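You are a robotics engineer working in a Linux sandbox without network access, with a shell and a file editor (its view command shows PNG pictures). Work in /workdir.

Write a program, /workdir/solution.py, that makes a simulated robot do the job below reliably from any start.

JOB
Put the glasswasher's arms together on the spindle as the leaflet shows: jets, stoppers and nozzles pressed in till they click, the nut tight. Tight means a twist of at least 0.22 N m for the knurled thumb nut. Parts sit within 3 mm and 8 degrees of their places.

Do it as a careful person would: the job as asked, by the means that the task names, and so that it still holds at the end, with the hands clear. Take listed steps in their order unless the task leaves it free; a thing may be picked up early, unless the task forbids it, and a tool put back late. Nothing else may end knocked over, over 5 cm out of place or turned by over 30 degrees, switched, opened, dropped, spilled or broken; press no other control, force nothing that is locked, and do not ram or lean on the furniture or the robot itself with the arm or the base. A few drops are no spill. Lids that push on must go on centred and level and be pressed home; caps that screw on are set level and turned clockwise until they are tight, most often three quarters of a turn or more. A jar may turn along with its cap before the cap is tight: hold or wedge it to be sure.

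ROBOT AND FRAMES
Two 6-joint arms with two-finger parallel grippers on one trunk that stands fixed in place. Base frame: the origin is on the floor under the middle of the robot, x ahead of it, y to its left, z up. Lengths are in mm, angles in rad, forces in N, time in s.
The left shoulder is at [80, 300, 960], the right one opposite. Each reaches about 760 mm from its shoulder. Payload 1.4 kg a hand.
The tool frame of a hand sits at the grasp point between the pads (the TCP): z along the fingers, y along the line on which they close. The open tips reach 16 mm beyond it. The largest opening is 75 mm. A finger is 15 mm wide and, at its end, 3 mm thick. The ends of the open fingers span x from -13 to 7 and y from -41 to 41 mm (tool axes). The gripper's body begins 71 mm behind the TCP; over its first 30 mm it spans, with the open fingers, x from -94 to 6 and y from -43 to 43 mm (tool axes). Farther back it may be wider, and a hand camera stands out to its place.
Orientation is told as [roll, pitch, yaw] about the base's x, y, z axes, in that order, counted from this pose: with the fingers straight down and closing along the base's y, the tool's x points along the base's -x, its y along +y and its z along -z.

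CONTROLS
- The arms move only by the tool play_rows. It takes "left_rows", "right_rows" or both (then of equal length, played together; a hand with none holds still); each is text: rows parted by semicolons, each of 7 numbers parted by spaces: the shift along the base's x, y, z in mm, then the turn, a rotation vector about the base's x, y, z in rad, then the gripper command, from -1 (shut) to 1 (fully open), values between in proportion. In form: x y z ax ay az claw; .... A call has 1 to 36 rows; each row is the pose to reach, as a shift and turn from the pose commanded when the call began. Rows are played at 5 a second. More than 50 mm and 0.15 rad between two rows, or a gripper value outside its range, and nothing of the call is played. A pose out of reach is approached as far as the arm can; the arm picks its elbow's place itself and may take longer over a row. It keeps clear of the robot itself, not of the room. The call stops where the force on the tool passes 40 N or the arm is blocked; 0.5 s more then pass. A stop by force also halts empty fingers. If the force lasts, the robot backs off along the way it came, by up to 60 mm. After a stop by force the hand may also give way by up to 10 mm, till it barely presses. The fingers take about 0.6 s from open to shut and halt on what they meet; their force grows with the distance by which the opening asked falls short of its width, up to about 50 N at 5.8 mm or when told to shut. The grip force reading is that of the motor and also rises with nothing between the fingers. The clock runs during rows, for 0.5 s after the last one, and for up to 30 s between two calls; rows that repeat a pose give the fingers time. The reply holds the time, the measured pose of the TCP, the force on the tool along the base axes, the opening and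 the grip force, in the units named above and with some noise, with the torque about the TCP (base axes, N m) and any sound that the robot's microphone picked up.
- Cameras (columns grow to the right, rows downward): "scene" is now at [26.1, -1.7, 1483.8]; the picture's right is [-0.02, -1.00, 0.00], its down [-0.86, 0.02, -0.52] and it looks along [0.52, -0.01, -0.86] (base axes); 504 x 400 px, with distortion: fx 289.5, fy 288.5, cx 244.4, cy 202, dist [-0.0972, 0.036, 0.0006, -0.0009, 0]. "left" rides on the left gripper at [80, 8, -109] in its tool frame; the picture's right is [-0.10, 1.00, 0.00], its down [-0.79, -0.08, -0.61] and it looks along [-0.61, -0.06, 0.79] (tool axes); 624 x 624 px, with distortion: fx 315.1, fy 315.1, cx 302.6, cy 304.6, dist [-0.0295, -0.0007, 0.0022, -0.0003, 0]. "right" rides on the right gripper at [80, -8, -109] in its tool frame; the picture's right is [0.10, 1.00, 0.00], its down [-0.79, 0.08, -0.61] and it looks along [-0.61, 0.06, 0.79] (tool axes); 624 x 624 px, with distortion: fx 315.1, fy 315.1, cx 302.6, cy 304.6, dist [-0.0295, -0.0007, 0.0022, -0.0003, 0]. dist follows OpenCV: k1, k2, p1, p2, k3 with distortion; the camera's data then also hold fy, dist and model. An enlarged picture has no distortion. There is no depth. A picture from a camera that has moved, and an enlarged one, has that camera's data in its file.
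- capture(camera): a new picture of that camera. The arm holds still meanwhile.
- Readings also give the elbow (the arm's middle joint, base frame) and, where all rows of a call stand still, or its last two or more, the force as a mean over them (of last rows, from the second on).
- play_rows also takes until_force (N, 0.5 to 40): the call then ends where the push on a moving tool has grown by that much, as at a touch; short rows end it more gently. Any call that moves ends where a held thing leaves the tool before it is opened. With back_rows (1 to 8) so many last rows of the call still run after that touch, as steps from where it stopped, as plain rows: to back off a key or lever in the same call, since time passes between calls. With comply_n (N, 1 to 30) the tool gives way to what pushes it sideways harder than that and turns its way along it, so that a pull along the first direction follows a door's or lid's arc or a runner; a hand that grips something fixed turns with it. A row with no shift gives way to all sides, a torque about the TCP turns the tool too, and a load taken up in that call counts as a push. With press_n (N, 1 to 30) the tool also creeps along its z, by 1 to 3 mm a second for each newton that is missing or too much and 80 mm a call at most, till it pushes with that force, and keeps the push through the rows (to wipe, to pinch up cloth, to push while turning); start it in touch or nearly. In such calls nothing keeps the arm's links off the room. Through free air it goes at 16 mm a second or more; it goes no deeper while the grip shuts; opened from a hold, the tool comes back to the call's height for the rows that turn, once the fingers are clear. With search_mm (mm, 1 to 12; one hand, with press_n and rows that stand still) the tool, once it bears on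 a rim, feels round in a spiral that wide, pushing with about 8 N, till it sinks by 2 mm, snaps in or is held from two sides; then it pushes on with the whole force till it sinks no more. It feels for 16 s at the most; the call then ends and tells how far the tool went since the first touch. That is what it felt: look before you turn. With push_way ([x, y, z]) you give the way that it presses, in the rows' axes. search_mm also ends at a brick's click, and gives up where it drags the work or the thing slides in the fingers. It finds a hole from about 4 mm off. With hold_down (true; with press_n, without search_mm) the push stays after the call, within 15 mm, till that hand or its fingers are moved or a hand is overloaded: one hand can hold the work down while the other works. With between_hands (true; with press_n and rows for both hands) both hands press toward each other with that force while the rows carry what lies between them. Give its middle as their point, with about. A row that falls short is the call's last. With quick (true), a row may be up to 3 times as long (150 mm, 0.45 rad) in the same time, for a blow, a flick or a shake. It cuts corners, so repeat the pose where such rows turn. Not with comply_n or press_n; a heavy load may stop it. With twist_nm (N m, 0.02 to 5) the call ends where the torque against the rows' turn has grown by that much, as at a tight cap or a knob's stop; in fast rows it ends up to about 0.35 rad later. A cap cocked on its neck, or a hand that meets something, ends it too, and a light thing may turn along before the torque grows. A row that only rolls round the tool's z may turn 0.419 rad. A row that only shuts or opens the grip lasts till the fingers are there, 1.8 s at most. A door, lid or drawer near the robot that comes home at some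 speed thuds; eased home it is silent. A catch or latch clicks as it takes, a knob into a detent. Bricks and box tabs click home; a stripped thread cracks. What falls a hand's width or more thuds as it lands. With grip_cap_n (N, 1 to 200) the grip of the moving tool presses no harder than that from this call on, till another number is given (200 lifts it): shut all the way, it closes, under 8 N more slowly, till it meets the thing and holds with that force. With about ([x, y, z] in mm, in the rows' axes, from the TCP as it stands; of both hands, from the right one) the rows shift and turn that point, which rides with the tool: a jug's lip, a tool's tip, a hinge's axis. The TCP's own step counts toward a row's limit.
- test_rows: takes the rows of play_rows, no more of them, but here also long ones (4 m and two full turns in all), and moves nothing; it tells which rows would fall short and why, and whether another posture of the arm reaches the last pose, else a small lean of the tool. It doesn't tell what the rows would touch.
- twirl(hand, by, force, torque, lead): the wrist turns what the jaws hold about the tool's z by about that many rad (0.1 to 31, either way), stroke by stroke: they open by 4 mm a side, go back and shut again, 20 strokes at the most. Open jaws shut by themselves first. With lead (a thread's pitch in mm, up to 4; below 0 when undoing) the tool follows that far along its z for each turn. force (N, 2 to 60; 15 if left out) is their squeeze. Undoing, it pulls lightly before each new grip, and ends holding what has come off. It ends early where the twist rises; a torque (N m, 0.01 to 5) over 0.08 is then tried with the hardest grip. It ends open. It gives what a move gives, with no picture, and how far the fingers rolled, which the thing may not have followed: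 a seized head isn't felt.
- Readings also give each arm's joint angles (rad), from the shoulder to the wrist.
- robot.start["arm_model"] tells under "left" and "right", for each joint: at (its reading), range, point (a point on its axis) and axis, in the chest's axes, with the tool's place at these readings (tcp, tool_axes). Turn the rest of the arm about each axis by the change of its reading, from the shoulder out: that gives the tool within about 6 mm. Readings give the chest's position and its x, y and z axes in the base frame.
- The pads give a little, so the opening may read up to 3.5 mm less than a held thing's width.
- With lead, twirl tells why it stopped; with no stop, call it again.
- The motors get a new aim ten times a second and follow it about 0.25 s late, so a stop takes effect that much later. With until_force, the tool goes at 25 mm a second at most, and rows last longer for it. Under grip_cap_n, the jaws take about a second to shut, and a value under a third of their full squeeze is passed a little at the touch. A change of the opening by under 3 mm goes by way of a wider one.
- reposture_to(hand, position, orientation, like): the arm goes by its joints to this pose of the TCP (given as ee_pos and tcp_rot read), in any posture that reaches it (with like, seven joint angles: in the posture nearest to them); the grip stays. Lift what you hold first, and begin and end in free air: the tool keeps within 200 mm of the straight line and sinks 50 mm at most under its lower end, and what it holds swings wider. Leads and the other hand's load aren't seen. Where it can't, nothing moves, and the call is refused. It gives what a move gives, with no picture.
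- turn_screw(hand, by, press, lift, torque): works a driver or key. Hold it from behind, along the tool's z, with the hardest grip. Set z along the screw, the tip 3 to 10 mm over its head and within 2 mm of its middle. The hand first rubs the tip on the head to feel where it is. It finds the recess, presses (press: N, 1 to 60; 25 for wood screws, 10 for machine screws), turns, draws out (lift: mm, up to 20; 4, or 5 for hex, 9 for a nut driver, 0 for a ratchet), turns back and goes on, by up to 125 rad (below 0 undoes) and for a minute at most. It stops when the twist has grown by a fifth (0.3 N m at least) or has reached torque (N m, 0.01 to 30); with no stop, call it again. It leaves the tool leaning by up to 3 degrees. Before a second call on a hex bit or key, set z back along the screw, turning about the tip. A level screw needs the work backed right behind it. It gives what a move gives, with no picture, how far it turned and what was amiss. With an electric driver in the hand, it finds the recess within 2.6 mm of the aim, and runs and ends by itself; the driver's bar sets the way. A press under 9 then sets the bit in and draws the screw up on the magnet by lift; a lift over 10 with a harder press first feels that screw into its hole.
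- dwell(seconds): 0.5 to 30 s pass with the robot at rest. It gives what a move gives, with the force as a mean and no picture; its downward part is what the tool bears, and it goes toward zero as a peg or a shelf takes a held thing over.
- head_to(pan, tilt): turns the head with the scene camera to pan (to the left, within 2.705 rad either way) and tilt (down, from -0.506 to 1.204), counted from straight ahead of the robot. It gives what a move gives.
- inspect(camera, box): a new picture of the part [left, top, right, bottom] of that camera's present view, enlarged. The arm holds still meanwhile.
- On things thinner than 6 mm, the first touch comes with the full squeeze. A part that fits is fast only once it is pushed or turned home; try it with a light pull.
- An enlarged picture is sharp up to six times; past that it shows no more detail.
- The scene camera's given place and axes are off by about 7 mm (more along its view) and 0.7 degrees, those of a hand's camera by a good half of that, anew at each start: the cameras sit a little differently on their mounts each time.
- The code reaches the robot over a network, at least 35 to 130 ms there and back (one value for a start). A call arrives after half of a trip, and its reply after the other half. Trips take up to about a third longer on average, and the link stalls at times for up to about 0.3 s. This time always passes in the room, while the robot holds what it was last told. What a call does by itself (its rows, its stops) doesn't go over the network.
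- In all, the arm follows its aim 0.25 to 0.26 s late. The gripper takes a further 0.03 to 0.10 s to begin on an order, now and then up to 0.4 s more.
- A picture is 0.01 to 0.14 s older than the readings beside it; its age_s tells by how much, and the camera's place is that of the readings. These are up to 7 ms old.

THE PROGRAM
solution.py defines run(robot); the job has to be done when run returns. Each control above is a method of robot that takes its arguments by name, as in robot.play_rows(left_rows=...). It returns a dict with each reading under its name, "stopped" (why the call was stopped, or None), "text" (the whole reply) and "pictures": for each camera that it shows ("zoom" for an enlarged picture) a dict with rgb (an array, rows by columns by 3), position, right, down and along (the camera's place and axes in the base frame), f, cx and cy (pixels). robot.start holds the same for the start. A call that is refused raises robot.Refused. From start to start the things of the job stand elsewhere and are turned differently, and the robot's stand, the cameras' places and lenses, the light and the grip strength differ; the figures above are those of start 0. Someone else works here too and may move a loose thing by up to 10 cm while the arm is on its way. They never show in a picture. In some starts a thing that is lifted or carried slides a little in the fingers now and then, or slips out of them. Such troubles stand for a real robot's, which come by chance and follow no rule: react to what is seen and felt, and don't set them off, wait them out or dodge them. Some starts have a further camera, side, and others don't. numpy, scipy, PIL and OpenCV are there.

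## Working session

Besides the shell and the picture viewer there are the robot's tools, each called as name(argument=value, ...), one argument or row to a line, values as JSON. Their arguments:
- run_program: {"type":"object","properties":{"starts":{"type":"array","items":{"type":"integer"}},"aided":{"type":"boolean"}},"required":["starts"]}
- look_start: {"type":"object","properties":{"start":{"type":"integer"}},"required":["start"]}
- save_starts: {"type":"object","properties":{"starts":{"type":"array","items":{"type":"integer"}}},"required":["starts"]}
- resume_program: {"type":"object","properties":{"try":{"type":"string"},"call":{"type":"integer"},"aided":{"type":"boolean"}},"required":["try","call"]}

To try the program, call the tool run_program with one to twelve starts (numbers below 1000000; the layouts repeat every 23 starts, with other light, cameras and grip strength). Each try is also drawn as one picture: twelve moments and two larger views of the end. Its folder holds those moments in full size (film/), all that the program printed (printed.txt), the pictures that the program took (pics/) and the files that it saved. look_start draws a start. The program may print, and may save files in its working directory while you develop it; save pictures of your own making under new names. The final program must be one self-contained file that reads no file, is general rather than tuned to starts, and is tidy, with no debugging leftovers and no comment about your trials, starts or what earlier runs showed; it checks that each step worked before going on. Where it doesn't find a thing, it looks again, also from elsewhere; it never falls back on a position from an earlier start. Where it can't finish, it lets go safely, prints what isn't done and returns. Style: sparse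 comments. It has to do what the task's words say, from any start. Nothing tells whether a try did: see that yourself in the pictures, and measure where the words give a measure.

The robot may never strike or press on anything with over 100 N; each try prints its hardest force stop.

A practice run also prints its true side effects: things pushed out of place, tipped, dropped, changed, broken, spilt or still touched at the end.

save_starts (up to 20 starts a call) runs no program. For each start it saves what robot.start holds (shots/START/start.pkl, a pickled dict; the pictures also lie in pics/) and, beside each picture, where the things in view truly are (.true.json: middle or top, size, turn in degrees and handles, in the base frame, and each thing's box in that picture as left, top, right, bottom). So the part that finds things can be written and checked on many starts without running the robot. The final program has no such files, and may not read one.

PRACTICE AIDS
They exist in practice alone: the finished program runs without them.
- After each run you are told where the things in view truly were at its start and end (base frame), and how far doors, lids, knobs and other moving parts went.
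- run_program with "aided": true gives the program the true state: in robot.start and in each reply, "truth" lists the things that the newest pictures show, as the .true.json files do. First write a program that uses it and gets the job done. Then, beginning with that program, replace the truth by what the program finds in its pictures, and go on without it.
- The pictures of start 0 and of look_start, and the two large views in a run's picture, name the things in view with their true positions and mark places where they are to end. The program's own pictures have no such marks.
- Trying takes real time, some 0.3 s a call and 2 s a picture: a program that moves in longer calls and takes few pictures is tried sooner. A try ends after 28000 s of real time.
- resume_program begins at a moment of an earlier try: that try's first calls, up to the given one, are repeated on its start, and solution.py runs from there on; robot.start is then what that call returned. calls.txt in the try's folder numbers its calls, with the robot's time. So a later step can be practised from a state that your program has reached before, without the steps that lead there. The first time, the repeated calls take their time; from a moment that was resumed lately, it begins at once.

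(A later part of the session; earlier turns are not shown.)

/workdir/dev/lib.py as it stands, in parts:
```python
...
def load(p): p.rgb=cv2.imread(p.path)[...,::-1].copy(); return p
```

```bash
cd /workdir; cat src/n_job.py
```

```text
class Seat:
    """A place in the assembly. A plug's host is the arm that it goes into."""

    def __init__(self, kind, pose, host=STAND):
        self.kind, self.pose, self.host = kind, pose, host
        self.thing, self.done = None, False
        rise = SPINDLE_TOP + 19 - pose[2, 3] + TABLE if host is STAND else 30.
        poses = [pose] if kind.round else [pose, pose @ level((0, 0, 0), np.pi)]
        self.goal = Goal(kind, poses, rise, 30. * (host is STAND and kind is not NUT))

    def receive(self, thing, pose):
        self.thing, thing.fitted, thing.pose = thing, True, pose


def leaflet_steps(stand):
    """The seats of each step, in the leaflet's order."""
    def stacked(kind, height, yaw=0):
        return [Seat(kind, stand @ level(height * UP, yaw * DEG))]

    def plugs(kind, arm, first):
        return [Seat(kind, arm[0].pose @ level((x, 0, z - kind.stem)), arm[0].kind)
                for x, z in arm[0].kind.sockets[first:first + kind.count]]

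    wash, rinse = stacked(WASH, 31.5, 90), stacked(RINSE, 83.5)
    return [stacked(BUSH, 19.5), wash, plugs(BLUE, wash, 0) + plugs(YELLOW, wash, 4), plugs(STOPPER, wash, 6),
            stacked(SLEEVE, 53.5), rinse, stacked(BUSH, 101.5), stacked(NUT, 113.5), plugs(NOZZLE, rinse, 0)]


class Fitting(Handling):
    """Threads rings and arms on the spindle, presses plugs in and screws the nut down."""

    PITCH = 1.5
    THREAD_START = 9.5  # how far over its seat the nut meets the thread

    def aim(self, hand, host, solids, point):
        """Looks at the held thing and a point of its host together.

        Tells how far off this camera sees that point, and whether the thing has moved in the fingers.
        """
        kind = hand.held.kind
        top = apply(hand.pose @ hand.hold, kind.height * UP)
        picture = hand.zoom((point + top) / 2, norm(top - point) / 2 + 12 if kind.round else 70)
        slid = self.measure_hold(hand, picture)
        seen, share = close_fit(self.sight(picture, host, point), solids, host.pose, vec(1, 1, .7, .002, .002, .004),
                                apply(inverse(host.pose), point), 4. if host.kind is STAND else 1.5)
        shift = apply(seen @ inverse(host.pose), point) - point
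        note("aim", share, shift)  #dev
        show("aim", picture, (solids, seen), (kind.solids, picture.tool @ hand.hold), text=f"{share:.2f}")  #dev
        return shift * (share > .3), slid

    def twist(self, hand, pose, angle, force):
        """Turns the held thing from a pose about the upright, bearing down, as far as there is room; tells that angle."""
        others, path, turned = self.scene.without(hand.held), [], 0.
        for part in np.linspace(0, angle, int(abs(angle) / .15) + 2)[1:]:
            tool = moved(pose, rotation=part * UP) @ inverse(hand.hold)
            q = hand.chain.reach(tool, 0.)
            if q is None or hand.clearance(others, tool, hand.opening, q) < .5:
                break
            path, turned = path + [q], part
        if path:
            hand.follow(path, 45., free=False, push=force)
        note("  twist", turned / DEG, hand.foot - pose[:3, 3], "F", hand.force)  #dev
        return turned

    def enter(self, hand, seat):
        """Gets the held thing's foot past the mouth of its seat; tells the seat's pose as seen and the height of letting go."""
        kind, host = seat.kind, self.scene.of(seat.host)[0]
        pose, drop = self.carry(hand, seat.goal)
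        if kind.stem:
            ring = copy(min(host.kind.solids, key=lambda solid: norm(apply(host.pose, solid.centre) - pose[:3, 3])))
            ring.colour = ""
            mouth, solids = kind.stem, [ring]
        else:
            mouth, solids = apply(host.pose, SPINDLE_TOP * UP)[2] - pose[2, 3], STAND.solids[3:5]
        point, shift, hand.heard = pose[:3, 3] + mouth * UP, np.zeros(3), ""
        for attempt in range(8):
            slant = hand.swing(point)[:, 1]
            slant = slant / slant[2] - UP
            for height in (14, 7):
                self.lower(hand, moved(pose, shift + height * slant), mouth + height, 6.)
            shift, slid = self.aim(hand, host, solids, point)
            if slid:
                continue
            aside = (attempt > 1) * circle(1.5, 0, count=5)[2 * attempt % 5]
            target, sunk = point + shift + aside, moved(pose, shift + aside + (mouth - 5) * UP)
            hand.line_up(hand.spot, target - UP, .8 if kind.stem or kind is NUT else 1.2)
            hand.swing_by(hand.spot, target[2] - 6 - hand.foot[2], free=False)
            note("  swung", attempt, hand.foot - point - shift, "F", hand.force)  #dev
            turned = 0.
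            for means in ("nudge", "push", "twist", None):
                if hand.foot[2] < target[2] - 3.5 or "snap" in hand.heard:
                    note("  entered", kind.name, hand.side, hand.pose, attempt, means, hand.foot - point - shift)  #dev
                    return moved(pose, shift, turned * UP), drop
                if means == "twist" and kind.round:
                    turned = self.twist(hand, sunk, -30 * DEG, 3.)
                elif means:
                    hand.push(sunk @ inverse(hand.hold), (5 if means == "nudge" else 14) / hand.give())
                    note("  pushed", means, hand.foot - point - shift, "F", hand.force)  #dev
            self.aim(hand, host, solids, point)  #dev
            hand.relax()
            hand.rise(8)
        raise Trouble("it does not go in")

    def thread_on(self, hand, seat):
        """Lowers a ring or an arm's hub down the spindle."""
        thing = hand.held
        pose, drop = self.enter(hand, seat)
        if hand.foot[2] > pose[2, 3] + drop + 25:
            self.lower(hand, pose, drop + 15, 10., free=False)
        for swivel in vec(-1, 1, -2, 2, 0) * (10 if seat.kind.round else 1.5) * DEG:
            if self.lower(hand, pose, drop - 2, free=False) < 4.5:
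                break
            if not swivel:
                raise Trouble("it does not go down")
            self.twist(hand, moved(pose, (hand.foot[2] - pose[2, 3] - 3) * UP), swivel, 2.)
        self.let_go(hand, seat.goal.play, seat.goal.rise - drop - 8, not drop)
        seat.receive(thing, seat.pose)

    def press_home(self, hand, seat, pose):
        """Presses a plug till it clicks, or else holds against a light pull."""
        thing = hand.held
        for force in (5, 10, 16, 22):
            if "snap" in hand.heard:
                break
            hand.push(pose @ inverse(hand.hold), force)
            note("  push", force, hand.foot - pose[:3, 3], hand.force)  #dev
        hand.relax()
        note("  relaxed", hand.foot - pose[:3, 3], hand.force)  #dev
        if "snap" not in hand.heard:
            if self.lower(hand, pose, 12, free=False) > -8 and "snap" not in hand.heard:
                raise Trouble("it does not click")
            hand.relax()
        self.let_go(hand, seat.goal.play, seat.goal.rise)
        seat.receive(thing, seat.pose)
        seat.done = True

    def start_nut(self, hand, seat):
        thing = hand.held
        pose, _ = self.enter(hand, seat)
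        pose = moved(pose, self.THREAD_START * UP)
        hand.push(pose @ inverse(hand.hold), 3.)
        turned = self.twist(hand, pose, -60 * DEG, 3.)
        hand.weight = 0.
        hand.relax()
        self.let_go(hand, 8, 0)
        seat.receive(thing, moved(seat.pose, (self.THREAD_START + turned / 2 / np.pi * self.PITCH) * UP))

    def nut_tool(self, foot, heading, lean):
        axes = tool_axes(heading, lean)
        return frame(axes, foot + 14 * UP - axes @ pad_point(lean, 8))

    def plan_strokes(self, seat):
        """The hand, lean, and first and last heading of the longest clockwise stroke."""
        others, best = self.scene.without(seat.thing), (0,)
        for hand, lean in product(self.hands, vec(0, 12, 22, 30, 36, 42) * DEG):
            run = []
            for heading in np.arange(200, -201, -5) * DEG:
                tools = [self.nut_tool(seat.pose[:3, 3] + height * UP, heading, lean) for height in (0, self.THREAD_START)]
                angles = [hand.chain.reach(tool, .06) for tool in tools]
                if any(q is None for q in angles) or hand.clearance(others, tools[0], 56, angles[0]) < 3:
                    run = []
                    continue
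                run = (run if run and np.abs(angles[0] - run[-1][1]).max() < .3 else [])[-34:] + [(heading, angles[0])]
                merit = len(run) + 2 * (hand is self.active) - lean
                if merit > best[0]:
                    best = merit, hand, lean, run[0][0], heading
        if best[0] < 5:
            raise Trouble("no room to turn the nut")
        return best[1:]

    def stroke(self, hand, axis, span, careful):
        """Turns the gripped nut clockwise; tells by how much, and whether its twist has risen to tight."""
        start, turned, torques = hand.pose, 0., []
        for end in -np.linspace(0, span, int(span / (12 * DEG)) + 2 if careful else 2)[1:]:
            tools = [level(axis + angle / 2 / np.pi * self.PITCH * UP, angle) @ level(-axis) @ start
                     for angle in np.linspace(turned, end, int((turned - end) / .14) + 2)[1:]]
            path = [q for q in (hand.chain.reach(tool, -.03) for tool in tools) if q is not None]
            if not path or hand.follow(path, 45., free=False, push=2.):
                break
            turned = end
            torques.append(hand.torque[2])
            note("  stroke", end / DEG, "T", hand.torque, "F", hand.force, hand.opening)  #dev
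            if torques[-1] > .48:
                return -turned, True
        return -turned, False

    def tighten(self, seat):
        nut, base = seat.thing, seat.pose[:3, 3]
        hand, lean, first, last = self.plan_strokes(seat)
        note("strokes", hand.side, lean / DEG, first / DEG, last / DEG)  #dev
        if hand is not self.active or hand.opening < 2 * NUT.radius + 8 or norm(hand.pose[:3, 3] - nut.middle) > 20:
            self.active.rise(30)
        self.take_turn(hand)
        hand.set_opening(56)
        height, pinch, hand.width, total = nut.pose[2, 3] - base[2], pad_point(lean, 8), 2 * NUT.radius, 0.
        hand.travel(self.scene.without(nut) if norm(hand.pose[:3, 3] - nut.middle) < 20 else self.scene,
                    self.nut_tool(base + (height + 25) * UP, first, lean))
        while total < 14 * 2 * np.pi:
            hand.settle_at(self.nut_tool(base + height * UP, first, lean), pinch, 2.5)
            nut.pose = moved(seat.pose, height * UP)
            if self.measure(hand, nut, nut.middle) is False:
                raise Missing(nut)
            height = np.clip(height + .4 * (nut.pose[2, 3] - base[2] - height), 0, self.THREAD_START + 3)
            hand.set_opening(0)
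            if not hand.width - 4.5 < hand.opening < hand.width + 2:
                raise Trouble("the nut is not between the fingers")
            turned, tight = self.stroke(hand, base, first - last, height < 3.4 + (first - last) / 2 / np.pi * self.PITCH)
            height, total = max(height - turned / 2 / np.pi * self.PITCH, 0), total + max(turned, .5)
            note("stroke done", turned / DEG, "height", height, "turns", total / 2 / np.pi, tight)  #dev
            hand.relax()
            hand.set_opening(56)
            if tight and height < 3:
                hand.rise(30)
                nut.pose, seat.done = seat.pose, True
                return
            headings = np.linspace(first - turned, first, int(turned / .2) + 2)[1:]
            hand.follow([hand.line(*[self.nut_tool(base + height * UP, heading, lean)] * 2)[-1] for heading in headings])
        raise Trouble("the nut does not get tight")


class Job(Fitting):
    def __init__(self, robot):
        super().__init__(robot)
        self.steps = []

    def future(self, last=None):
        """The scene with the seats filled, up to those of a step or all."""
        seats = [seat for step in self.steps[:last] for seat in step if not seat.thing]
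        return self.scene.plus(*[Thing(seat.kind, seat.pose) for seat in seats])

    def shift(self, thing, goal=None):
        """Moves a thing to where it is in nobody's way and can go on to its goal; tells whether there was a way."""
        plan = self.planner().relay(thing, goal, self.spots, self.future())
        note("relay", thing, plan and plan[2].poses[0], plan and plan[0])  #dev
        if plan:
            self.set_down(self.pick(plan[1]), plan[2])
        return bool(plan)

    def rearrange(self, things, goal):
        """Makes a move possible that is not: by a stopover, by towing, or by clearing its way."""
        for thing in sorted(things, key=lambda thing: not thing.upright):
            if self.shift(thing, goal):
                return
            if not thing.kind.round and (plan := self.planner().tow(thing, goal)):
                return self.tow(*plan)
        if not any(self.shift(other) for other in self.planner().blockers(things, goal)[:4]):
            raise Missing(things[0])

    def clear_way(self, arm, number):
        """Moves one part that this arm would cover or strike; tells whether there was one."""
        later = next((k for k, step in enumerate(self.steps) if k > number and not step[0].kind.round), None)
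        future = self.future(later).without(*self.scene.loose(arm.kind))
        ghost = Thing(arm.kind, arm.pose)
        for thing in self.scene.without(*self.scene.of(arm.kind)).loose():
            points = apply(thing.pose, thing.kind.skin)
            nearness = ghost.distance(np.c_[points[:, :2], np.full(len(points), ghost.middle[2])], 150.).min()
            if nearness > 140:
                continue
            trapped = ghost.distance(points).min() < 4 or Planner(self.hands, future).move([thing], None) is None
            if trapped and self.shift(thing):
                return True
        return False

    def finish(self, seat):
        """Sees to a thing that is at its seat but not yet known to be home."""
        thing = seat.thing
        if seat.kind is NUT:
            return self.tighten(seat)
        if seat.kind.stem:
            if (plan := self.planner().move([thing], None)) is None:
                raise Trouble("no grasp on it")
            self.grip(plan[1])
            seat.thing, thing.fitted, self.active.heard = None, False, ""
            return self.press_home(self.active, seat, moved(thing.pose, (seat.pose[2, 3] - thing.pose[2, 3]) * UP))
        if not self.shows_there(thing, 3):
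            raise Missing(thing)
        thing.pose, seat.done = seat.pose, True

    def advance(self, number):
        """Does the next thing that a step needs."""
        seats = [seat for seat in self.steps[number] if not seat.done]
        for seat in seats:
            if seat.thing:
                return self.finish(seat)
        if not any(self.scene.loose(seat.kind) for seat in seats):
            self.search(lambda: any(self.scene.loose(seat.kind) for seat in seats))
        seats = [seat for seat in seats if self.scene.loose(seat.kind)]
        if not seats:
            raise Hopeless("a part is not to be found")
        if not seats[0].kind.round and self.clear_way(seats[0], number):
            return
        planner = self.planner()
        for seat in seats:
            if plan := planner.move(self.scene.loose(seat.kind), seat.goal):
                note("== fit", seat.kind.name, seat.pose[:3, 3], plan[0])  #dev
                hand = self.pick(plan[1])
                if seat.kind.stem:
                    self.press_home(hand, seat, self.enter(hand, seat)[0])
                elif seat.kind is NUT:
                    self.start_nut(hand, seat)
                else:
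                    self.thread_on(hand, seat)
                return self.shunned.clear()
        self.rearrange(self.scene.loose(seats[0].kind), seats[0].goal)

    def withdraw(self):
        """Takes the hand up out of the work, opening it first if it is empty."""
        hand = self.active
        hand.relax()
        if not hand.held and hand.opening < hand.width + 6:
            hand.set_opening(hand.width + 7)
        threaded = norm((hand.foot - self.stand.middle)[:2]) < 25
        hand.rise((TABLE + SPINDLE_TOP + 25 if threaded else self.scene.ground(hand.foot[None])[0] + 60) - hand.foot[2])

    def recover(self, trouble, seats):
        note("!! recover", type(trouble).__name__, *trouble.args)  #dev
        if not isinstance(trouble, Missing):
            self.withdraw()
            return self.put_away(self.active) if self.active.held else None
        thing, clicked = trouble.args[0], "snap" in self.active.heard
        place = thing.middle
        self.scene.things = self.scene.without(thing).things
        for seat in seats:
            seat.thing = None if seat.thing is thing else seat.thing
        self.withdraw()
        for seat in seats:
            if seat.kind is thing.kind and not seat.thing and norm((seat.pose[:3, 3] - place)[:2]) < 12:
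                for height in (0, self.THREAD_START, self.THREAD_START / 2) if seat.kind is NUT else (0,):
                    probe = Thing(seat.kind, moved(seat.pose, height * UP))
                    probe.fitted = True
                    if self.shows_there(probe, 5):
                        self.scene.things.append(probe)
                        seat.receive(probe, probe.pose)
                        seat.done = bool(seat.kind.stem) and clicked
                        return
        self.search(lambda: thing.kind not in self.lacking(), np.r_[place[:2], TABLE + 10])

    def complete(self, number):
        seats, trouble = self.steps[number], None
        for _ in range(16 + 4 * len(seats)):
            try:
                if trouble:
                    self.recover(trouble, seats)
                trouble = None
                if all(seat.done for seat in seats):
                    return
                self.active.heard = ""
                keep("step", self)  #dev
                self.advance(number)
            except Trouble as error:
                note("!! trouble", repr(error), traceback.format_exc().splitlines()[-4].strip())  #dev
                trouble = error
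        raise Hopeless(f"{seats[0].kind.name}: too many tries")

    def assemble(self):
        if not self.steps:
            self.survey()
            stand = self.stand
            stand.pose = level(np.r_[apply(stand.pose, 40 * UP)[:2], TABLE], yaw_of(stand.pose))
            self.steps = leaflet_steps(stand.pose)
        for number in range(len(self.steps)):
            self.complete(number)

    def stand_back(self):
        """Puts down what is still held and takes both hands out of the way."""
        for _ in range(3):
            try:
                if self.active.held:
                    self.withdraw()
                    self.put_away(self.active)
                for hand in (self.active, *self.hands):
                    self.park(hand)
                return
            except Trouble:
                if not self.active.held:
                    self.active.set_opening(75)
                self.active.rise(60)


def run(robot):
    job = Job(robot)
    try:
        job.assemble()
    except (Hopeless, Trouble) as reason:
        print("Stopped:", reason)
    job.stand_back()
    left = [seat.kind.name for step in job.steps for seat in step if not seat.done]
    print("Not fitted: " + (", ".join(left) or "any part") if left or not job.steps else "All parts are fitted and the nut is tight.")
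```

```bash
cd /workdir; cat src/i_finding.py; cat dev/harness.py dev/lib.py; cat dev/sum.sh dev/seg.sh
```

```text
class Overhead:
    """What several pictures agree on, seen from above."""

    CELL = 2.5

    def __init__(self, pictures, low=(230, -800), high=(880, 720)):
        self.pictures = pictures
        self.xs, self.ys = (np.arange(a, b, self.CELL) for a, b in zip(low, high))
        self.grid = np.stack(np.broadcast_arrays(self.xs[:, None], self.ys, TABLE), -1)

    def colours(self, heights, names, hiding=()):
        """For each colour, how much the places at these heights show of it."""
        points = self.grid.copy()
        points[..., 2] = heights
        total, weights = np.zeros((len(names),) + points.shape[:2]), np.full(points.shape[:2], 1e-4)
        for picture in self.pictures:
            pixels = picture.project(points)
            rays = picture.eye - points
            seen = picture.shows(pixels) & (picture.local(points)[..., 2] > 40)
            seen &= sample(covered(picture, hiding, 3), pixels) == 0
            weight = rays[seen][:, 2] / norm(rays[seen]) ** 2
            rgb = sample(picture.rgb, pixels)[seen]
            weights[seen] += weight
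            for layer, name in zip(total, names):
                layer[seen] += weight * likeness(rgb, name, picture.white)
        return dict(zip(names, (total / weights).astype(np.float32)))

    def stencil(self, kind, yaw):
        """Positive on a thing's footprint and negative in a band round it."""
        half = int((kind.radius + 20) / self.CELL)
        inside = np.zeros((2 * half + 1,) * 2, np.uint8)
        solids = [box((0, 45), kind.half[1] * vec(-1, 1), (0, 1), None)] if kind is LEAFLET else kind.solids[:2]
        for solid in solids:
            corners = apply(level((0, 0, 0), yaw), solid.points)[:, 1::-1] / self.CELL + half
            cv2.fillConvexPoly(inside, cv2.convexHull((corners * 8).round().astype(np.int32)), 1, shift=3)
        distance = cv2.distanceTransform(1 - inside, cv2.DIST_L2, 3) * self.CELL
        band = (distance > 4) & (distance < 15)
        if kind is LEAFLET:
            band[half + 12:] = False
        return (inside / inside.sum() - band / band.sum()).astype(np.float32)

    def places(self, kind, layer, count):
        """The likeliest places of a kind of thing, best first, as level poses."""
        span = {STAND: 90, RACK: 90, LEAFLET: 24}.get(kind, 0 if kind.round else 90)
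        yaws = np.arange(-span, span + 1, 3) * DEG
        best, best_yaw = np.full(layer.shape, -1., np.float32), np.zeros(layer.shape)
        for yaw in yaws:
            score = cv2.filter2D(layer, -1, self.stencil(kind, yaw), borderType=cv2.BORDER_CONSTANT)
            best_yaw[score > best] = yaw
            best = np.maximum(best, score)
        if kind.round:
            best[np.hypot(self.grid[..., 0] - 60, np.abs(self.grid[..., 1]) - 300) > 745] = -1
        peaks = np.argwhere((best == ndimage.maximum_filter(best, 7 if kind.round else 15)) & (best > .12))
        peaks = sorted(map(tuple, peaks), key=lambda cell: -best[cell])[:count]
        return [(level(self.grid[cell], best_yaw[cell]), best[cell]) for cell in peaks]


def slack(kind, pose, shift, height=.7):
    """How far a thing may lie from this pose of rest: shift, then turn."""
    if not kind.round:
        return vec(shift, shift, height, height / 200, height / 200, .05)
    if abs(pose[2, 2]) < .7:
        return vec(shift, shift, height, .06, .06, .3)
    tilt = .1 if pose[2, 3] > TABLE + 9 and pose[2, 2] > 0 else .01
    return vec(shift, shift, height + 10 * tilt, tilt, tilt, .001)


def rests(kind, place, scene):
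    """The poses in which a round part may rest near a place, the usual ones first."""
    under = scene.ground(place[None])[0]
    grounds = sorted(set(scene.ground(place + circle(9, 0))) | {under}, key=lambda ground: abs(ground - under))
    feet = [np.r_[place[:2], ground] for ground in grounds]
    poses = [level(foot - kind.stem * UP) for foot in feet if kind.stem and foot[2] > TABLE + 10]
    poses += [level(foot) for foot in feet]
    if kind.stem or kind is NUT:
        poses.append(flipped(kind, level(feet[0])))
    if kind is not BUSH:
        poses += [resting(kind, feet[0], yaw, np.pi / 2) for yaw in np.arange(0, 180 if kind is SLEEVE else 360, 36) * DEG]
    return poses


def tumbles(kind, place, scene):
    """The poses in which an arm may lie along a level pose: any side up, on the table or propped on other things."""
    foot, yaw = np.r_[apply(place, kind.centre)[:2], TABLE], yaw_of(place)
    poses = [resting(kind, foot, yaw, roll=roll * DEG) for roll in (0, 180, 90, -90)]

    def propped(pitch):
        pose = resting(kind, foot, yaw, pitch)
        points = apply(pose, np.linspace((-kind.half[0], 0, 8), (kind.half[0], 0, 8), 60))
        lift = next((lift for lift in range(0, 110, 4) if scene.clearance(points + lift * UP, table=False) > 6), 110)
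        return pose[2, 3] + lift, pitch, lift

    _, pitch, lift = min(map(propped, np.arange(-30, 31, 3) * DEG))
    if pitch or lift:
        poses += [resting(kind, foot + lift * UP, yaw, pitch, roll * DEG) for roll in (0, 180, 90, -90)]
    return poses


def filling(views, kind, pose):
    """Share of the thing's silhouettes that has its colour."""
    points = apply(pose, kind.centre + .7 * (kind.skin[kind.skin[:, 2] > kind.waist[0]] - kind.centre))
    if kind is NUT:
        points = apply(pose, circle(12, kind.height))
    shares = []
    for picture, hiding in views:
        pixels = picture.project(points)
        keep = picture.shows(pixels) & in_sight(picture, points, hiding)
        if keep.any():
            shares.append(likeness(sample(picture.rgb, pixels[keep][None]), kind.colour, picture.white).mean())
    return np.mean(shares) if shares else 0.


def identify_long(kind, place, scene, pictures, height):
    views = scene.views(pictures, apply(place, kind.centre), kind.radius * .7, 8)
    best = fit_pose(views, kind.solids, place, slack(kind, place, 8, height), (9, 6, 4, 2, 1.5))[:2]
    if kind in PARTS and best[1] < .56 and height < 3:
        spread = vec(8, 8, 8, 0, 0, 0) * np.eye(6)
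        spread[3:, 3:] = level((0, 0, 0), yaw_of(place))[:3, :3] * vec(.25, .06, .06)
        for start in tumbles(kind, place, scene):
            pose, share, _ = fit_pose(views, kind.solids, start, spread @ spread.T, (12, 8, 5, 3, 2, 1.5), kind.centre)
            note("  tumble", Thing(kind, start), "->", Thing(kind, pose), share)  #dev
            if share > best[1] + .02:
                best = pose, share
    return best


def identify(kind, place, scene, pictures, height=.7):
    """The pose of rest near a place that best fits the pictures, and how well it does."""
    if not kind.round:
        return identify_long(kind, place, scene, pictures, height)
    middle = apply(place, kind.centre)
    views = scene.views(pictures, np.r_[middle[:2], scene.ground(middle[None])[0] + kind.height / 2], kind.radius + 3)
    best, best_share = place, 0.
    for start in rests(kind, middle, scene):
        if best_share > .8 and abs(start[2, 2]) < .7 <= abs(best[2, 2]):
            break
        spread = slack(kind, start, 4, height)
        pose, share, _ = fit_pose(views, kind.solids, start, spread, (5, 3, 1.5), kind.centre)
        share -= .01 * ((apply(pose, kind.centre) - apply(start, kind.centre))[2] / spread[2]) ** 2
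        share -= .04 * (start[2, 2] < .7)
        if share > best_share and filling(views, kind, pose) > .4:
            best, best_share = pose, share
        elif best_share == 0 and abs(start[2, 2]) < .7 and filling(views, kind, pose) < .2:
            break
    return best, best_share


def find_things(scene, overhead, kinds, height=.7):
    """Adds to the scene what it lacks of these kinds, as far as the pictures show it."""
    def add(kind, layer):
        missing = kind.count - len(scene.of(kind))
        found = []
        for place, score in overhead.places(kind, layer, missing + 2 + 2 * kind.round):
            if kind is LEAFLET:
                place = place @ LEAFLET_LEAN
            elif any(thing.distance(place[None, :3, 3] + {RACK: 24, STAND: 14}.get(thing.kind, 10) * UP)[0] < 2
                     for thing in scene.things if kind.round or thing.kind is not STAND):
                continue
            pose, share = identify(kind, place, scene, overhead.pictures, height)
            found.append((share + score / 2, share, Thing(kind, pose)))
            if sum(share > .5 for _, share, _ in found) >= missing:
                break
        for _, share, thing in sorted(found, key=lambda entry: -entry[0]):
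            apart = all(norm(thing.middle - other.middle) > 12 for other in scene.things)
            if share > (.42 if kind.colour in ("grey", "white", "black") else .25) and apart and len(scene.of(kind)) < kind.count:
                thing.share = share  #dev
                scene.things.append(thing)

    def hiding(supports):
        return [(thing.kind.solids if supports or thing.kind not in (STAND, RACK) else thing.kind.solids[2:], thing.pose)
                for thing in scene.things]

    lacking = [kind for kind in kinds if len(scene.of(kind)) < kind.count]
    for kind in lacking:
        if not kind.round:
            for top in {STAND: [5], RACK: [20], LEAFLET: [5]}.get(kind, [16, 40, 70] if height < 3 else [16]):
                if not scene.of(kind):
                    add(kind, overhead.colours(TABLE + top, [kind.colour], hiding(top < 30))[kind.colour])
    for kind in lacking:
        if kind.round:
            heights = scene.ground(overhead.grid) + (17 if kind is NUT else 11)
            add(kind, overhead.colours(heights, [kind.colour], hiding(kind in (NUT, BUSH)))[kind.colour])


def levelling(scene):
    """The change of frame that sets the things' feet on a level table."""
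    feet = np.array([thing.pose[:3, 3] for thing in scene.things
                     if thing.upright and thing.kind not in (LEAFLET, PLATFORM)])
    ground = np.array([TABLE if not thing.kind.round else scene.ground(thing.pose[None, :3, 3])[0]
                       for thing in scene.things if thing.upright and thing.kind not in (LEAFLET, PLATFORM)])
    centre = feet.mean(0)
    basis, off = np.c_[np.ones(len(feet)), (feet - centre)[:, :2]], feet[:, 2] - ground
    plane = vec(np.median(off), 0, 0)
    for tolerance in (4, 2, 1, 1):
        weights = 4 * (ground < TABLE + 10) / (1 + ((basis @ plane - off) / tolerance) ** 2) ** 2
        plane = np.linalg.solve(basis.T * weights @ basis + np.diag([1e-3, 4e4, 4e4]), basis.T @ (weights * off))
    rotation = tip_onto(unit(vec(-plane[1], -plane[2], 1)), UP)
    return frame(rotation, centre - rotation @ centre - plane[0] * UP)
# dev harness: logging, call counting, checkpoints
import hashlib,io,traceback
class Abort(BaseException): pass
LIMIT=[1e18]; TROUBLES=[99]
LAGS=[]; LOG=[None]; SPY=[None]; COUNT=[0]
def fmt(x):
    if isinstance(x,Thing): return f"{x.kind.name}@{x.pose[:3,3].round(1)} yaw{yaw_of(x.pose)/DEG:.1f} tilt{tilt_of(x.pose)/DEG:.1f}"
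    if isinstance(x,np.ndarray) and x.shape==(4,4):
        return f"T{x[:3,3].round(1)} h{np.arctan2(-x[0,1],x[1,1])/DEG:.0f} l{np.arctan2(-x[2,0],-x[2,2])/DEG:.0f}"
    if isinstance(x,(float,np.floating)): return f"{x:.2f}"
    return str(x)
def note(*a):
    line=f"[{SPY[0].n if SPY[0] else 0} t{getattr(SPY[0],'t',0):.0f} c{time.process_time():.0f}] "+" ".join(map(fmt,a))
    if LOG[0]: print(line,file=LOG[0],flush=True)
    else: print(line)
    if a and isinstance(a[0],str) and a[0]=='!! trouble':
        TROUBLES[0]-=1
        if TROUBLES[0]==-1: raise Abort('troubles')
class Spy:
    def __init__(s,robot,n=0): s.t=0; s.r=robot; s.n=n; s.start=robot.start; s.Refused=robot.Refused; s.last=None
    def __getattr__(s,name):
        f=getattr(s.r,name)
        def g(**k):
            try: out=f(**k)
            except s.Refused as e:
                note('REFUSED',name,e); raise
            s.n+=1
            s.t=out.get('t',getattr(s,'t',0))
            if time.time()>LIMIT[0]: LIMIT[0]=1e18; raise Abort('wall time')
            if 'truth' in out: s.truth=out['truth']
            if name not in('capture','inspect'):
                odd={k:v for k,v in out.items() if not k.startswith(('left_','right_','chest','head')) and k not in('t','text','pictures','truth') and v and 'joints allow' not in k and k!='stops so far'}
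                if odd: note('  reply',name,odd)
                s.last=out
            return out
        return g
def _names(): return {id(v):k for k,v in globals().items() if isinstance(v,(type,Kind)) and (isinstance(v,Kind) or v.__module__ in('builtins',globals().get('__name__')) and k[0].isupper())}
class _P(pickle.Pickler):
    def persistent_id(s,o):
        if isinstance(o,Spy): return ('robot',)
        if id(o) in s.names: return ('name',s.names[id(o)])
        if isinstance(o,np.ndarray) and o.dtype==np.uint8 and o.size>1e5:
            f=os.path.abspath('arr/'+hashlib.md5(o.tobytes()).hexdigest()+'.png'); os.makedirs('arr',exist_ok=True)
            if not os.path.exists(f): cv2.imwrite(f,o,[cv2.IMWRITE_PNG_COMPRESSION,1])
            return ('arr',f)
class _U(pickle.Unpickler):
    def persistent_load(s,p):
        return SPY[0] if p[0]=='robot' else globals()[p[1]] if p[0]=='name' else cv2.imread(p[1])
def keep(tag,obj):
    if not LOG[0]: return
    os.makedirs('keep',exist_ok=True); p=_P(open(f'keep/{SPY[0].n:04d}_{tag}.pkl','wb')); p.names=_names(); p.dump(obj)
def fetch(path): return _U(open(sorted(glob.glob(path))[-1],'rb')).load()
def show(tag,picture,*things,text=''):
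    if not LOG[0]: return
    im=gam(picture.rgb,.7).copy(); os.makedirs('dbg',exist_ok=True)
    with open('dbg/meta.pkl','ab') as f: pickle.dump((SPY[0].n,tag,{k:v for k,v in picture.__dict__.items() if k not in('rgb','blocked')},[(next((k.name for k in FIXTURES+PARTS if k.solids is s),None),p) for s,p in things]),f)
    for k,(solids,pose) in enumerate(things): draw(im,picture,solids,pose,[(gripper(picture.opening)[:-2],picture.tool)],[(0,255,0),(255,0,255),(0,255,255)][k%3],spacing=7)
    im=flip(im); cv2.putText(im,f'{SPY[0].n} {tag} {text}',(4,18),0,.6,(255,255,0),2)
    os.makedirs('dbg',exist_ok=True); COUNT[0]+=1; cv2.imwrite(f'dbg/{SPY[0].n:04d}_{COUNT[0]%100:02d}_{tag}.jpg',im[...,::-1])
def begin(robot,checkpoint=None):
    LOG[0]=open('log.txt','w'); n=int(os.path.basename(sorted(glob.glob(checkpoint))[-1])[:4]) if checkpoint else 0
    SPY[0]=Spy(robot,n)
    return fetch(checkpoint) if checkpoint else SPY[0]
def upgrade(w):
    for h in w.hands:
        d=h.__dict__
        if 'q' in d: d['motors']=d.pop('q'); d['play']=d.pop('way'); d['heard']=''
        d.setdefault('bend',0.); d.setdefault('weight',0.); d.setdefault('spot',np.zeros(3))
    return w

def dev_run(robot,checkpoint=None,minutes=60,troubles=8,before=None):
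    LIMIT[0]=time.time()+60*minutes; TROUBLES[0]=troubles; t0=time.time()
    job=begin(robot,checkpoint)
    if not checkpoint: job=Job(job)
    try:
        if before: job=before(job)
        try: job.assemble()
        except (Hopeless,Trouble) as e: note('STOP',repr(e))
        keep('end',job); job.stand_back()
    except Abort as e: note('STOP abort',e)
    except Exception: note('STOP crash',traceback.format_exc())
    import resource
    left=[seat.kind.name for step in job.steps for seat in step if not seat.done] if isinstance(job,Job) else '?'
    note('END left',len(left),left[:1],'wall',(time.time()-t0)/60,'MB',resource.getrusage(0).ru_maxrss//1024)
import glob,pickle,sys,os,time
sys.path.insert(0,'/workdir/dev')
for _f in sorted(glob.glob('/workdir/src/*.py')): exec(compile(open(_f).read(),_f,'exec'))
from mont import mont
np.set_printoptions(precision=2,suppress=True,linewidth=200)
def load_old(path):
    L=pickle.load(open(path+'/log.pkl','rb')); am=L[0]['read']['arm_model']
    chains={h:Chain(am[h],vec(0,0,960)) for h in SIDES}; P=[]; qp={h:np.array(am[h]['at'])[JOINTS] for h in SIDES}; pl={h:np.zeros(6) for h in SIDES}
    for l in L:
        h=l['hand']; q=np.array(l['read'][h+'_joint angles'])[JOINTS]
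        pl[h]=np.clip(pl[h]+(q-qp[h])/.004,-1,1); qp[h]=q
        p=Picture(l['pic'],h,q,pl[h],l['read'][h+'_opening']); p.tag=l['tag']; chains[h].place(p); P.append(p)
    truth=list({(t['name'],tuple(t['centre'])):t for l in L for t in l['read'].get('truth',[])}.values())
    return chains,P,truth
def revive(ds):
    out=[]
    for d in ds:
        p=Picture.__new__(Picture); p.__dict__.update(d); out.append(p)
    return out
def loadP(path): return revive(pickle.load(open(path,'rb')))
def flip(im): return np.ascontiguousarray(im[::-1,::-1])
def draw(im,p,solids,pose,hidden=(),col=(0,255,0),k=1,spacing=3):
    pts,_,_=outline(p,solids,pose,hidden,spacing)
    for u in p.project(apply(pose,pts)): cv2.circle(im,tuple(((u+.5)*k*16-8).round().astype(int)),10,col,-1,cv2.LINE_AA,4)
    return im
def gam(im,g=.6): return (255*(im/255.)**g).astype(np.uint8)
def load_run(path):
    S=pickle.load(open(path+'/S.pkl','rb')); am=S['start']['arm_model']
    chains={h:Chain(am[h],np.array(S['start']['chest position'])) for h in SIDES}
    P=loadP(path+'/P.pkl')
    truth=list({(t['name'],tuple(np.round(t['centre']))):t for t in S['truth']}.values())
    return chains,P,truth
exec(compile(open('/workdir/dev/harness.py').read(),'/workdir/dev/harness.py','exec'))
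def from_json(job,path,opening):
    import json
    d=json.load(open(path+'.json')); d['rgb']=cv2.imread(path+'.png')[...,::-1].copy()
    return d
def metas(run):
    import json
    J=[(f[:-5],json.load(open(f))) for f in sorted(glob.glob(run+'/pics/*zoom.json'))]; out=[]; f=open(run+'/dbg/meta.pkl','rb')
    while True:
        try: n,tag,d,th=pickle.load(f)
        except EOFError: return out
        p=revive([d])[0]; p.path=min(J,key=lambda j:norm(p.read[:3,3]-j[1]['position'])+abs(p.f-j[1]['f'])+99*norm(p.read[:3,2]-j[1]['along']))[0]+'.png'; out.append((n,tag,p,th))
def load(p): p.rgb=cv2.imread(p.path)[...,::-1].copy(); return p
#!/bin/bash
# compact account of a run's logs
for f in /workdir/runs/$1_start${2:-*}/log.txt; do echo "## $f" | sed 's,/workdir/runs/,,'; grep -aE "${3:-== fit|!! |relay|review|STOP|END|Error}" $f | cut -c1-${W:-150}; done
#!/bin/bash
# seg.sh RUN_START lo hi [egrep pattern]
awk -F'[][ ]' -v a=$2 -v b=$3 '$2>=a && $2<=b' /workdir/runs/$1/log.txt | sed -E "s/ t[0-9]* c[0-9]*\]/]/; s/reply (play_rows|reposture_to|dwell) //; s/ +/ /g; s/\[ /[/g; s/ \]/]/g; s/~+\^+//" | grep -aE "${4:-.}" | cut -c1-${W:-130}
```

```bash
cd /workdir; ls runs/035_start1 runs/035_start1/keep | head -60; du -sh runs; df -h /workdir | tail -1
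```

```text
runs/035_start1:
arr
calls.txt
dbg
film
film.png
keep
log.txt
pics
printed.txt
solution.py

runs/035_start1/keep:
0054_step.pkl
0054_survey.pkl
0074_step.pkl
0075_step.pkl
0093_step.pkl
0114_review.pkl
0114_step.pkl
0157_step.pkl
0178_step.pkl
0179_step.pkl
0214_step.pkl
0235_step.pkl
0263_step.pkl
0306_step.pkl
0344_step.pkl
0376_review.pkl
0376_step.pkl
0448_step.pkl
0478_step.pkl
0500_step.pkl
0523_step.pkl
0543_step.pkl
0625_step.pkl
0652_step.pkl
0653_step.pkl
0681_review.pkl
0681_step.pkl
0709_step.pkl
0710_step.pkl
2.3G	runs
/dev/vda        252G  3.9G   78G   5% /
```

```bash
cd /workdir; cat dev/t_plan.py; ls shots | tr '\n' ' '; ls shots/2 shots/2/pics; python3 -c "
import json,glob
d=json.load(open(sorted(glob.glob('shots/2/pics/*scene.true.json'))[0]))
for t in (d if isinstance(d,list) else d.get('things',d)): print(t)
" | cut -c1-260; cat dev/t_nook.py
```

```text
# offline: plan the whole job on a surveyed scene with ideal moves
exec(open('/workdir/dev/lib.py').read())
def sim(path):
    job=fetch(path); t0=time.time(); out=[]; job.shunned=[]
    state={}; stand=job.stand; stand.pose = level(np.r_[apply(stand.pose, 40 * UP)[:2], TABLE], yaw_of(stand.pose)); job.steps=leaflet_steps(stand.pose)
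    def pick(g):
        h=g.hand; job.active=h; g.thing.pose=g.pose; h.take(g.thing,g.hold,g.pinch,g.width); state['g']=g; return h
    def tag(h,goal):
        g=state['g']; c,tool,drop=job.planner().put(h,h.held,h.hold,h.width,goal)
        l=np.arctan2(-g.tool[2,0],-g.tool[2,2])/DEG
        return f"{h.held.kind.name.split()[0]}:{h.side[0]}{l:.0f}"+(f"d{drop:.0f}" if drop else "")+(f"({g.cost+c:.1f})" if g.cost+c>3 else ""),tool@h.hold
    def set_down(h,goal):
        s,pose=tag(h,goal); out.append('RELAY-'+s+('' if goal.poses[0][2,2]>.7 else 'lying')); t=h.held; h.held=None; t.pose=goal.poses[0] if t.kind.round else pose
    def fit(h,seat,*a):
        s,pose=tag(h,seat.goal); out.append(s); t=h.held; h.held=None; seat.receive(t,seat.pose); seat.done=True
        if seat.kind is NUT:
            hh,l,a,b=job.plan_strokes(seat); out.append(f"[{hh.side[0]}{l/DEG:.0f} span{(a-b)/DEG:.0f}]")
    def tow(g,ch): out.append('TOW'); g.thing.pose=ch[-1]@g.thing.pose
    def search(*a,**k): raise Hopeless('search')
    job.pick=pick; job.set_down=set_down; job.press_home=job.start_nut=job.thread_on=fit; job.enter=lambda *a:(None,); job.tow=tow; job.search=search
    slow=0
    try:
        for n,step in enumerate(job.steps):
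            for k in range(20):
                if all(s.done for s in step): break
                t=time.time(); job.advance(n); slow=max(slow,time.time()-t)
            else: raise Hopeless('loop')
    except (Hopeless,Trouble) as e: out.append('FAIL '+repr(e)+' '.join(map(fmt,e.args)))
    print(path.split('/')[-3],f"stand{job.stand.pose[:2,3].round()} {time.time()-t0:.0f}s max{slow:.0f}s",' '.join(out),flush=True)
note=lambda *a:None
for d in sys.argv[1:]: sim(d+'/keep/*step.pkl' if not d.endswith('pkl') else d)
0 1 10 11 12 13 14 15 16 17 18 19 2 3 4 5 6 7 8 9 shots/2:
pics
start.pkl

shots/2/pics:
000_left.json
000_left.png
000_left.true.json
000_right.json
000_right.png
000_right.true.json
000_scene.json
000_scene.png
000_scene.true.json
{'name': 'plastic wash arm', 'centre': [521.0, 443.0, 753.0], 'size': [334.0, 44.0, 26.0], 'yaw': 0.0, 'tilt': 0, 'foot_top_z': [740.0, 766.0], 'box': [114, 166, 145, 236]}
{'name': 'spacer sleeve', 'centre': [682.0, 84.0, 755.0], 'size': [25.0, 25.0, 30.0], 'yaw': -121.0, 'tilt': 0, 'foot_top_z': [740.0, 770.0], 'box': [221, 160, 228, 168]}
{'name': 'steel rinse arm', 'centre': [507.0, 206.0, 751.0], 'size': [270.0, 34.0, 23.0], 'yaw': -44.0, 'tilt': 0, 'foot_top_z': [740.0, 763.0], 'box': [160, 178, 218, 223]}
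{'name': 'bearing bush', 'centre': [433.0, 368.0, 746.0], 'size': [32.0, 32.0, 12.0], 'yaw': -80.0, 'tilt': 0, 'foot_top_z': [740.0, 752.0], 'box': [140, 212, 150, 220]}
{'name': 'bearing bush', 'centre': [347.0, 111.0, 746.0], 'size': [32.0, 32.0, 12.0], 'yaw': 153.0, 'tilt': 0, 'foot_top_z': [740.0, 752.0], 'box': [207, 234, 217, 244]}
{'name': 'knurled thumb nut', 'centre': [396.0, 35.0, 749.0], 'size': [35.0, 35.0, 19.0], 'yaw': 88.0, 'tilt': 0, 'foot_top_z': [740.0, 759.0], 'box': [229, 220, 239, 230]}
{'name': 'yellow wash jet', 'centre': [415.0, -395.0, 751.0], 'size': [16.0, 16.0, 22.0], 'yaw': 150.0, 'tilt': 0, 'foot_top_z': [740.0, 761.0]}
{'name': 'blue wash jet', 'centre': [374.0, -303.0, 751.0], 'size': [16.0, 16.0, 22.0], 'yaw': 167.0, 'tilt': 0, 'foot_top_z': [740.0, 761.0]}
{'name': 'blue wash jet', 'centre': [474.0, -45.0, 756.0], 'size': [16.0, 16.0, 22.0], 'yaw': 147.0, 'tilt': 0, 'foot_top_z': [745.0, 766.0]}
{'name': 'blue wash jet', 'centre': [535.0, -221.0, 751.0], 'size': [16.0, 16.0, 22.0], 'yaw': -59.0, 'tilt': 0, 'foot_top_z': [740.0, 761.0]}
{'name': 'blue wash jet', 'centre': [320.0, -184.0, 751.0], 'size': [16.0, 16.0, 22.0], 'yaw': -109.0, 'tilt': 0, 'foot_top_z': [740.0, 761.0]}
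{'name': 'yellow wash jet', 'centre': [596.0, 27.0, 751.0], 'size': [16.0, 16.0, 22.0], 'yaw': 53.0, 'tilt': 0, 'foot_top_z': [740.0, 761.0]}
{'name': 'end stopper', 'centre': [638.0, -507.0, 749.0], 'size': [21.0, 21.0, 19.0], 'yaw': -39.0, 'tilt': 0, 'foot_top_z': [740.0, 759.0], 'box': [362, 172, 368, 178]}
{'name': 'end stopper', 'centre': [615.0, -209.0, 749.0], 'size': [21.0, 21.0, 19.0], 'yaw': -54.0, 'tilt': 0, 'foot_top_z': [740.0, 759.0]}
{'name': 'red rinse nozzle', 'centre': [493.0, 35.0, 751.0], 'size': [14.0, 14.0, 22.0], 'yaw': 151.0, 'tilt': 0, 'foot_top_z': [740.0, 761.0]}
{'name': 'red rinse nozzle', 'centre': [345.0, -86.0, 751.0], 'size': [14.0, 14.0, 22.0], 'yaw': 66.0, 'tilt': 0, 'foot_top_z': [740.0, 761.0]}
exec(open('/workdir/dev/lib.py').read())
from scipy.optimize import minimize
job=fetch('runs/035_start2/keep/0112_step.pkl')
th=min(job.scene.of(BLUE),key=lambda t:norm(t.middle[:2]-[474,-50])); sc=job.scene.without(th); print(fmt(th),fmt(job.stand),apply(inverse(job.stand.pose),th.pose[:3,3]))
def tool_of(x):
    h,l,r,a,z=x
    axes=turn(h*UP)@turn([r,0,0])@turn([0,-l,0])@TOOL_DOWN
    pinch=pad_point(l,5.6)
    return frame(axes,th.pose[:3,3]+(13.7+z)*UP+a*turn(h*UP)[:,0]-axes@pinch)
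rng=np.random.default_rng(0); res=[]; t=time.time()
for k in range(4000):
    x=vec(rng.uniform(-np.pi,np.pi),rng.uniform(-.5,.9),rng.uniform(-.5,.5),rng.uniform(-3,3),rng.uniform(0,2)); tool=tool_of(x)
    hs=[h for h in job.hands if posture_cost(h,tool) is not None]
    if hs: res.append((hs[0].clearance(sc,tool,22.),x,hs[0].side))
print(len(res),time.time()-t)
for r,x,s in sorted(res,key=lambda r:-r[0])[:14]: print('%.1f'%r,x[:3]/DEG,x[3:],s)
```

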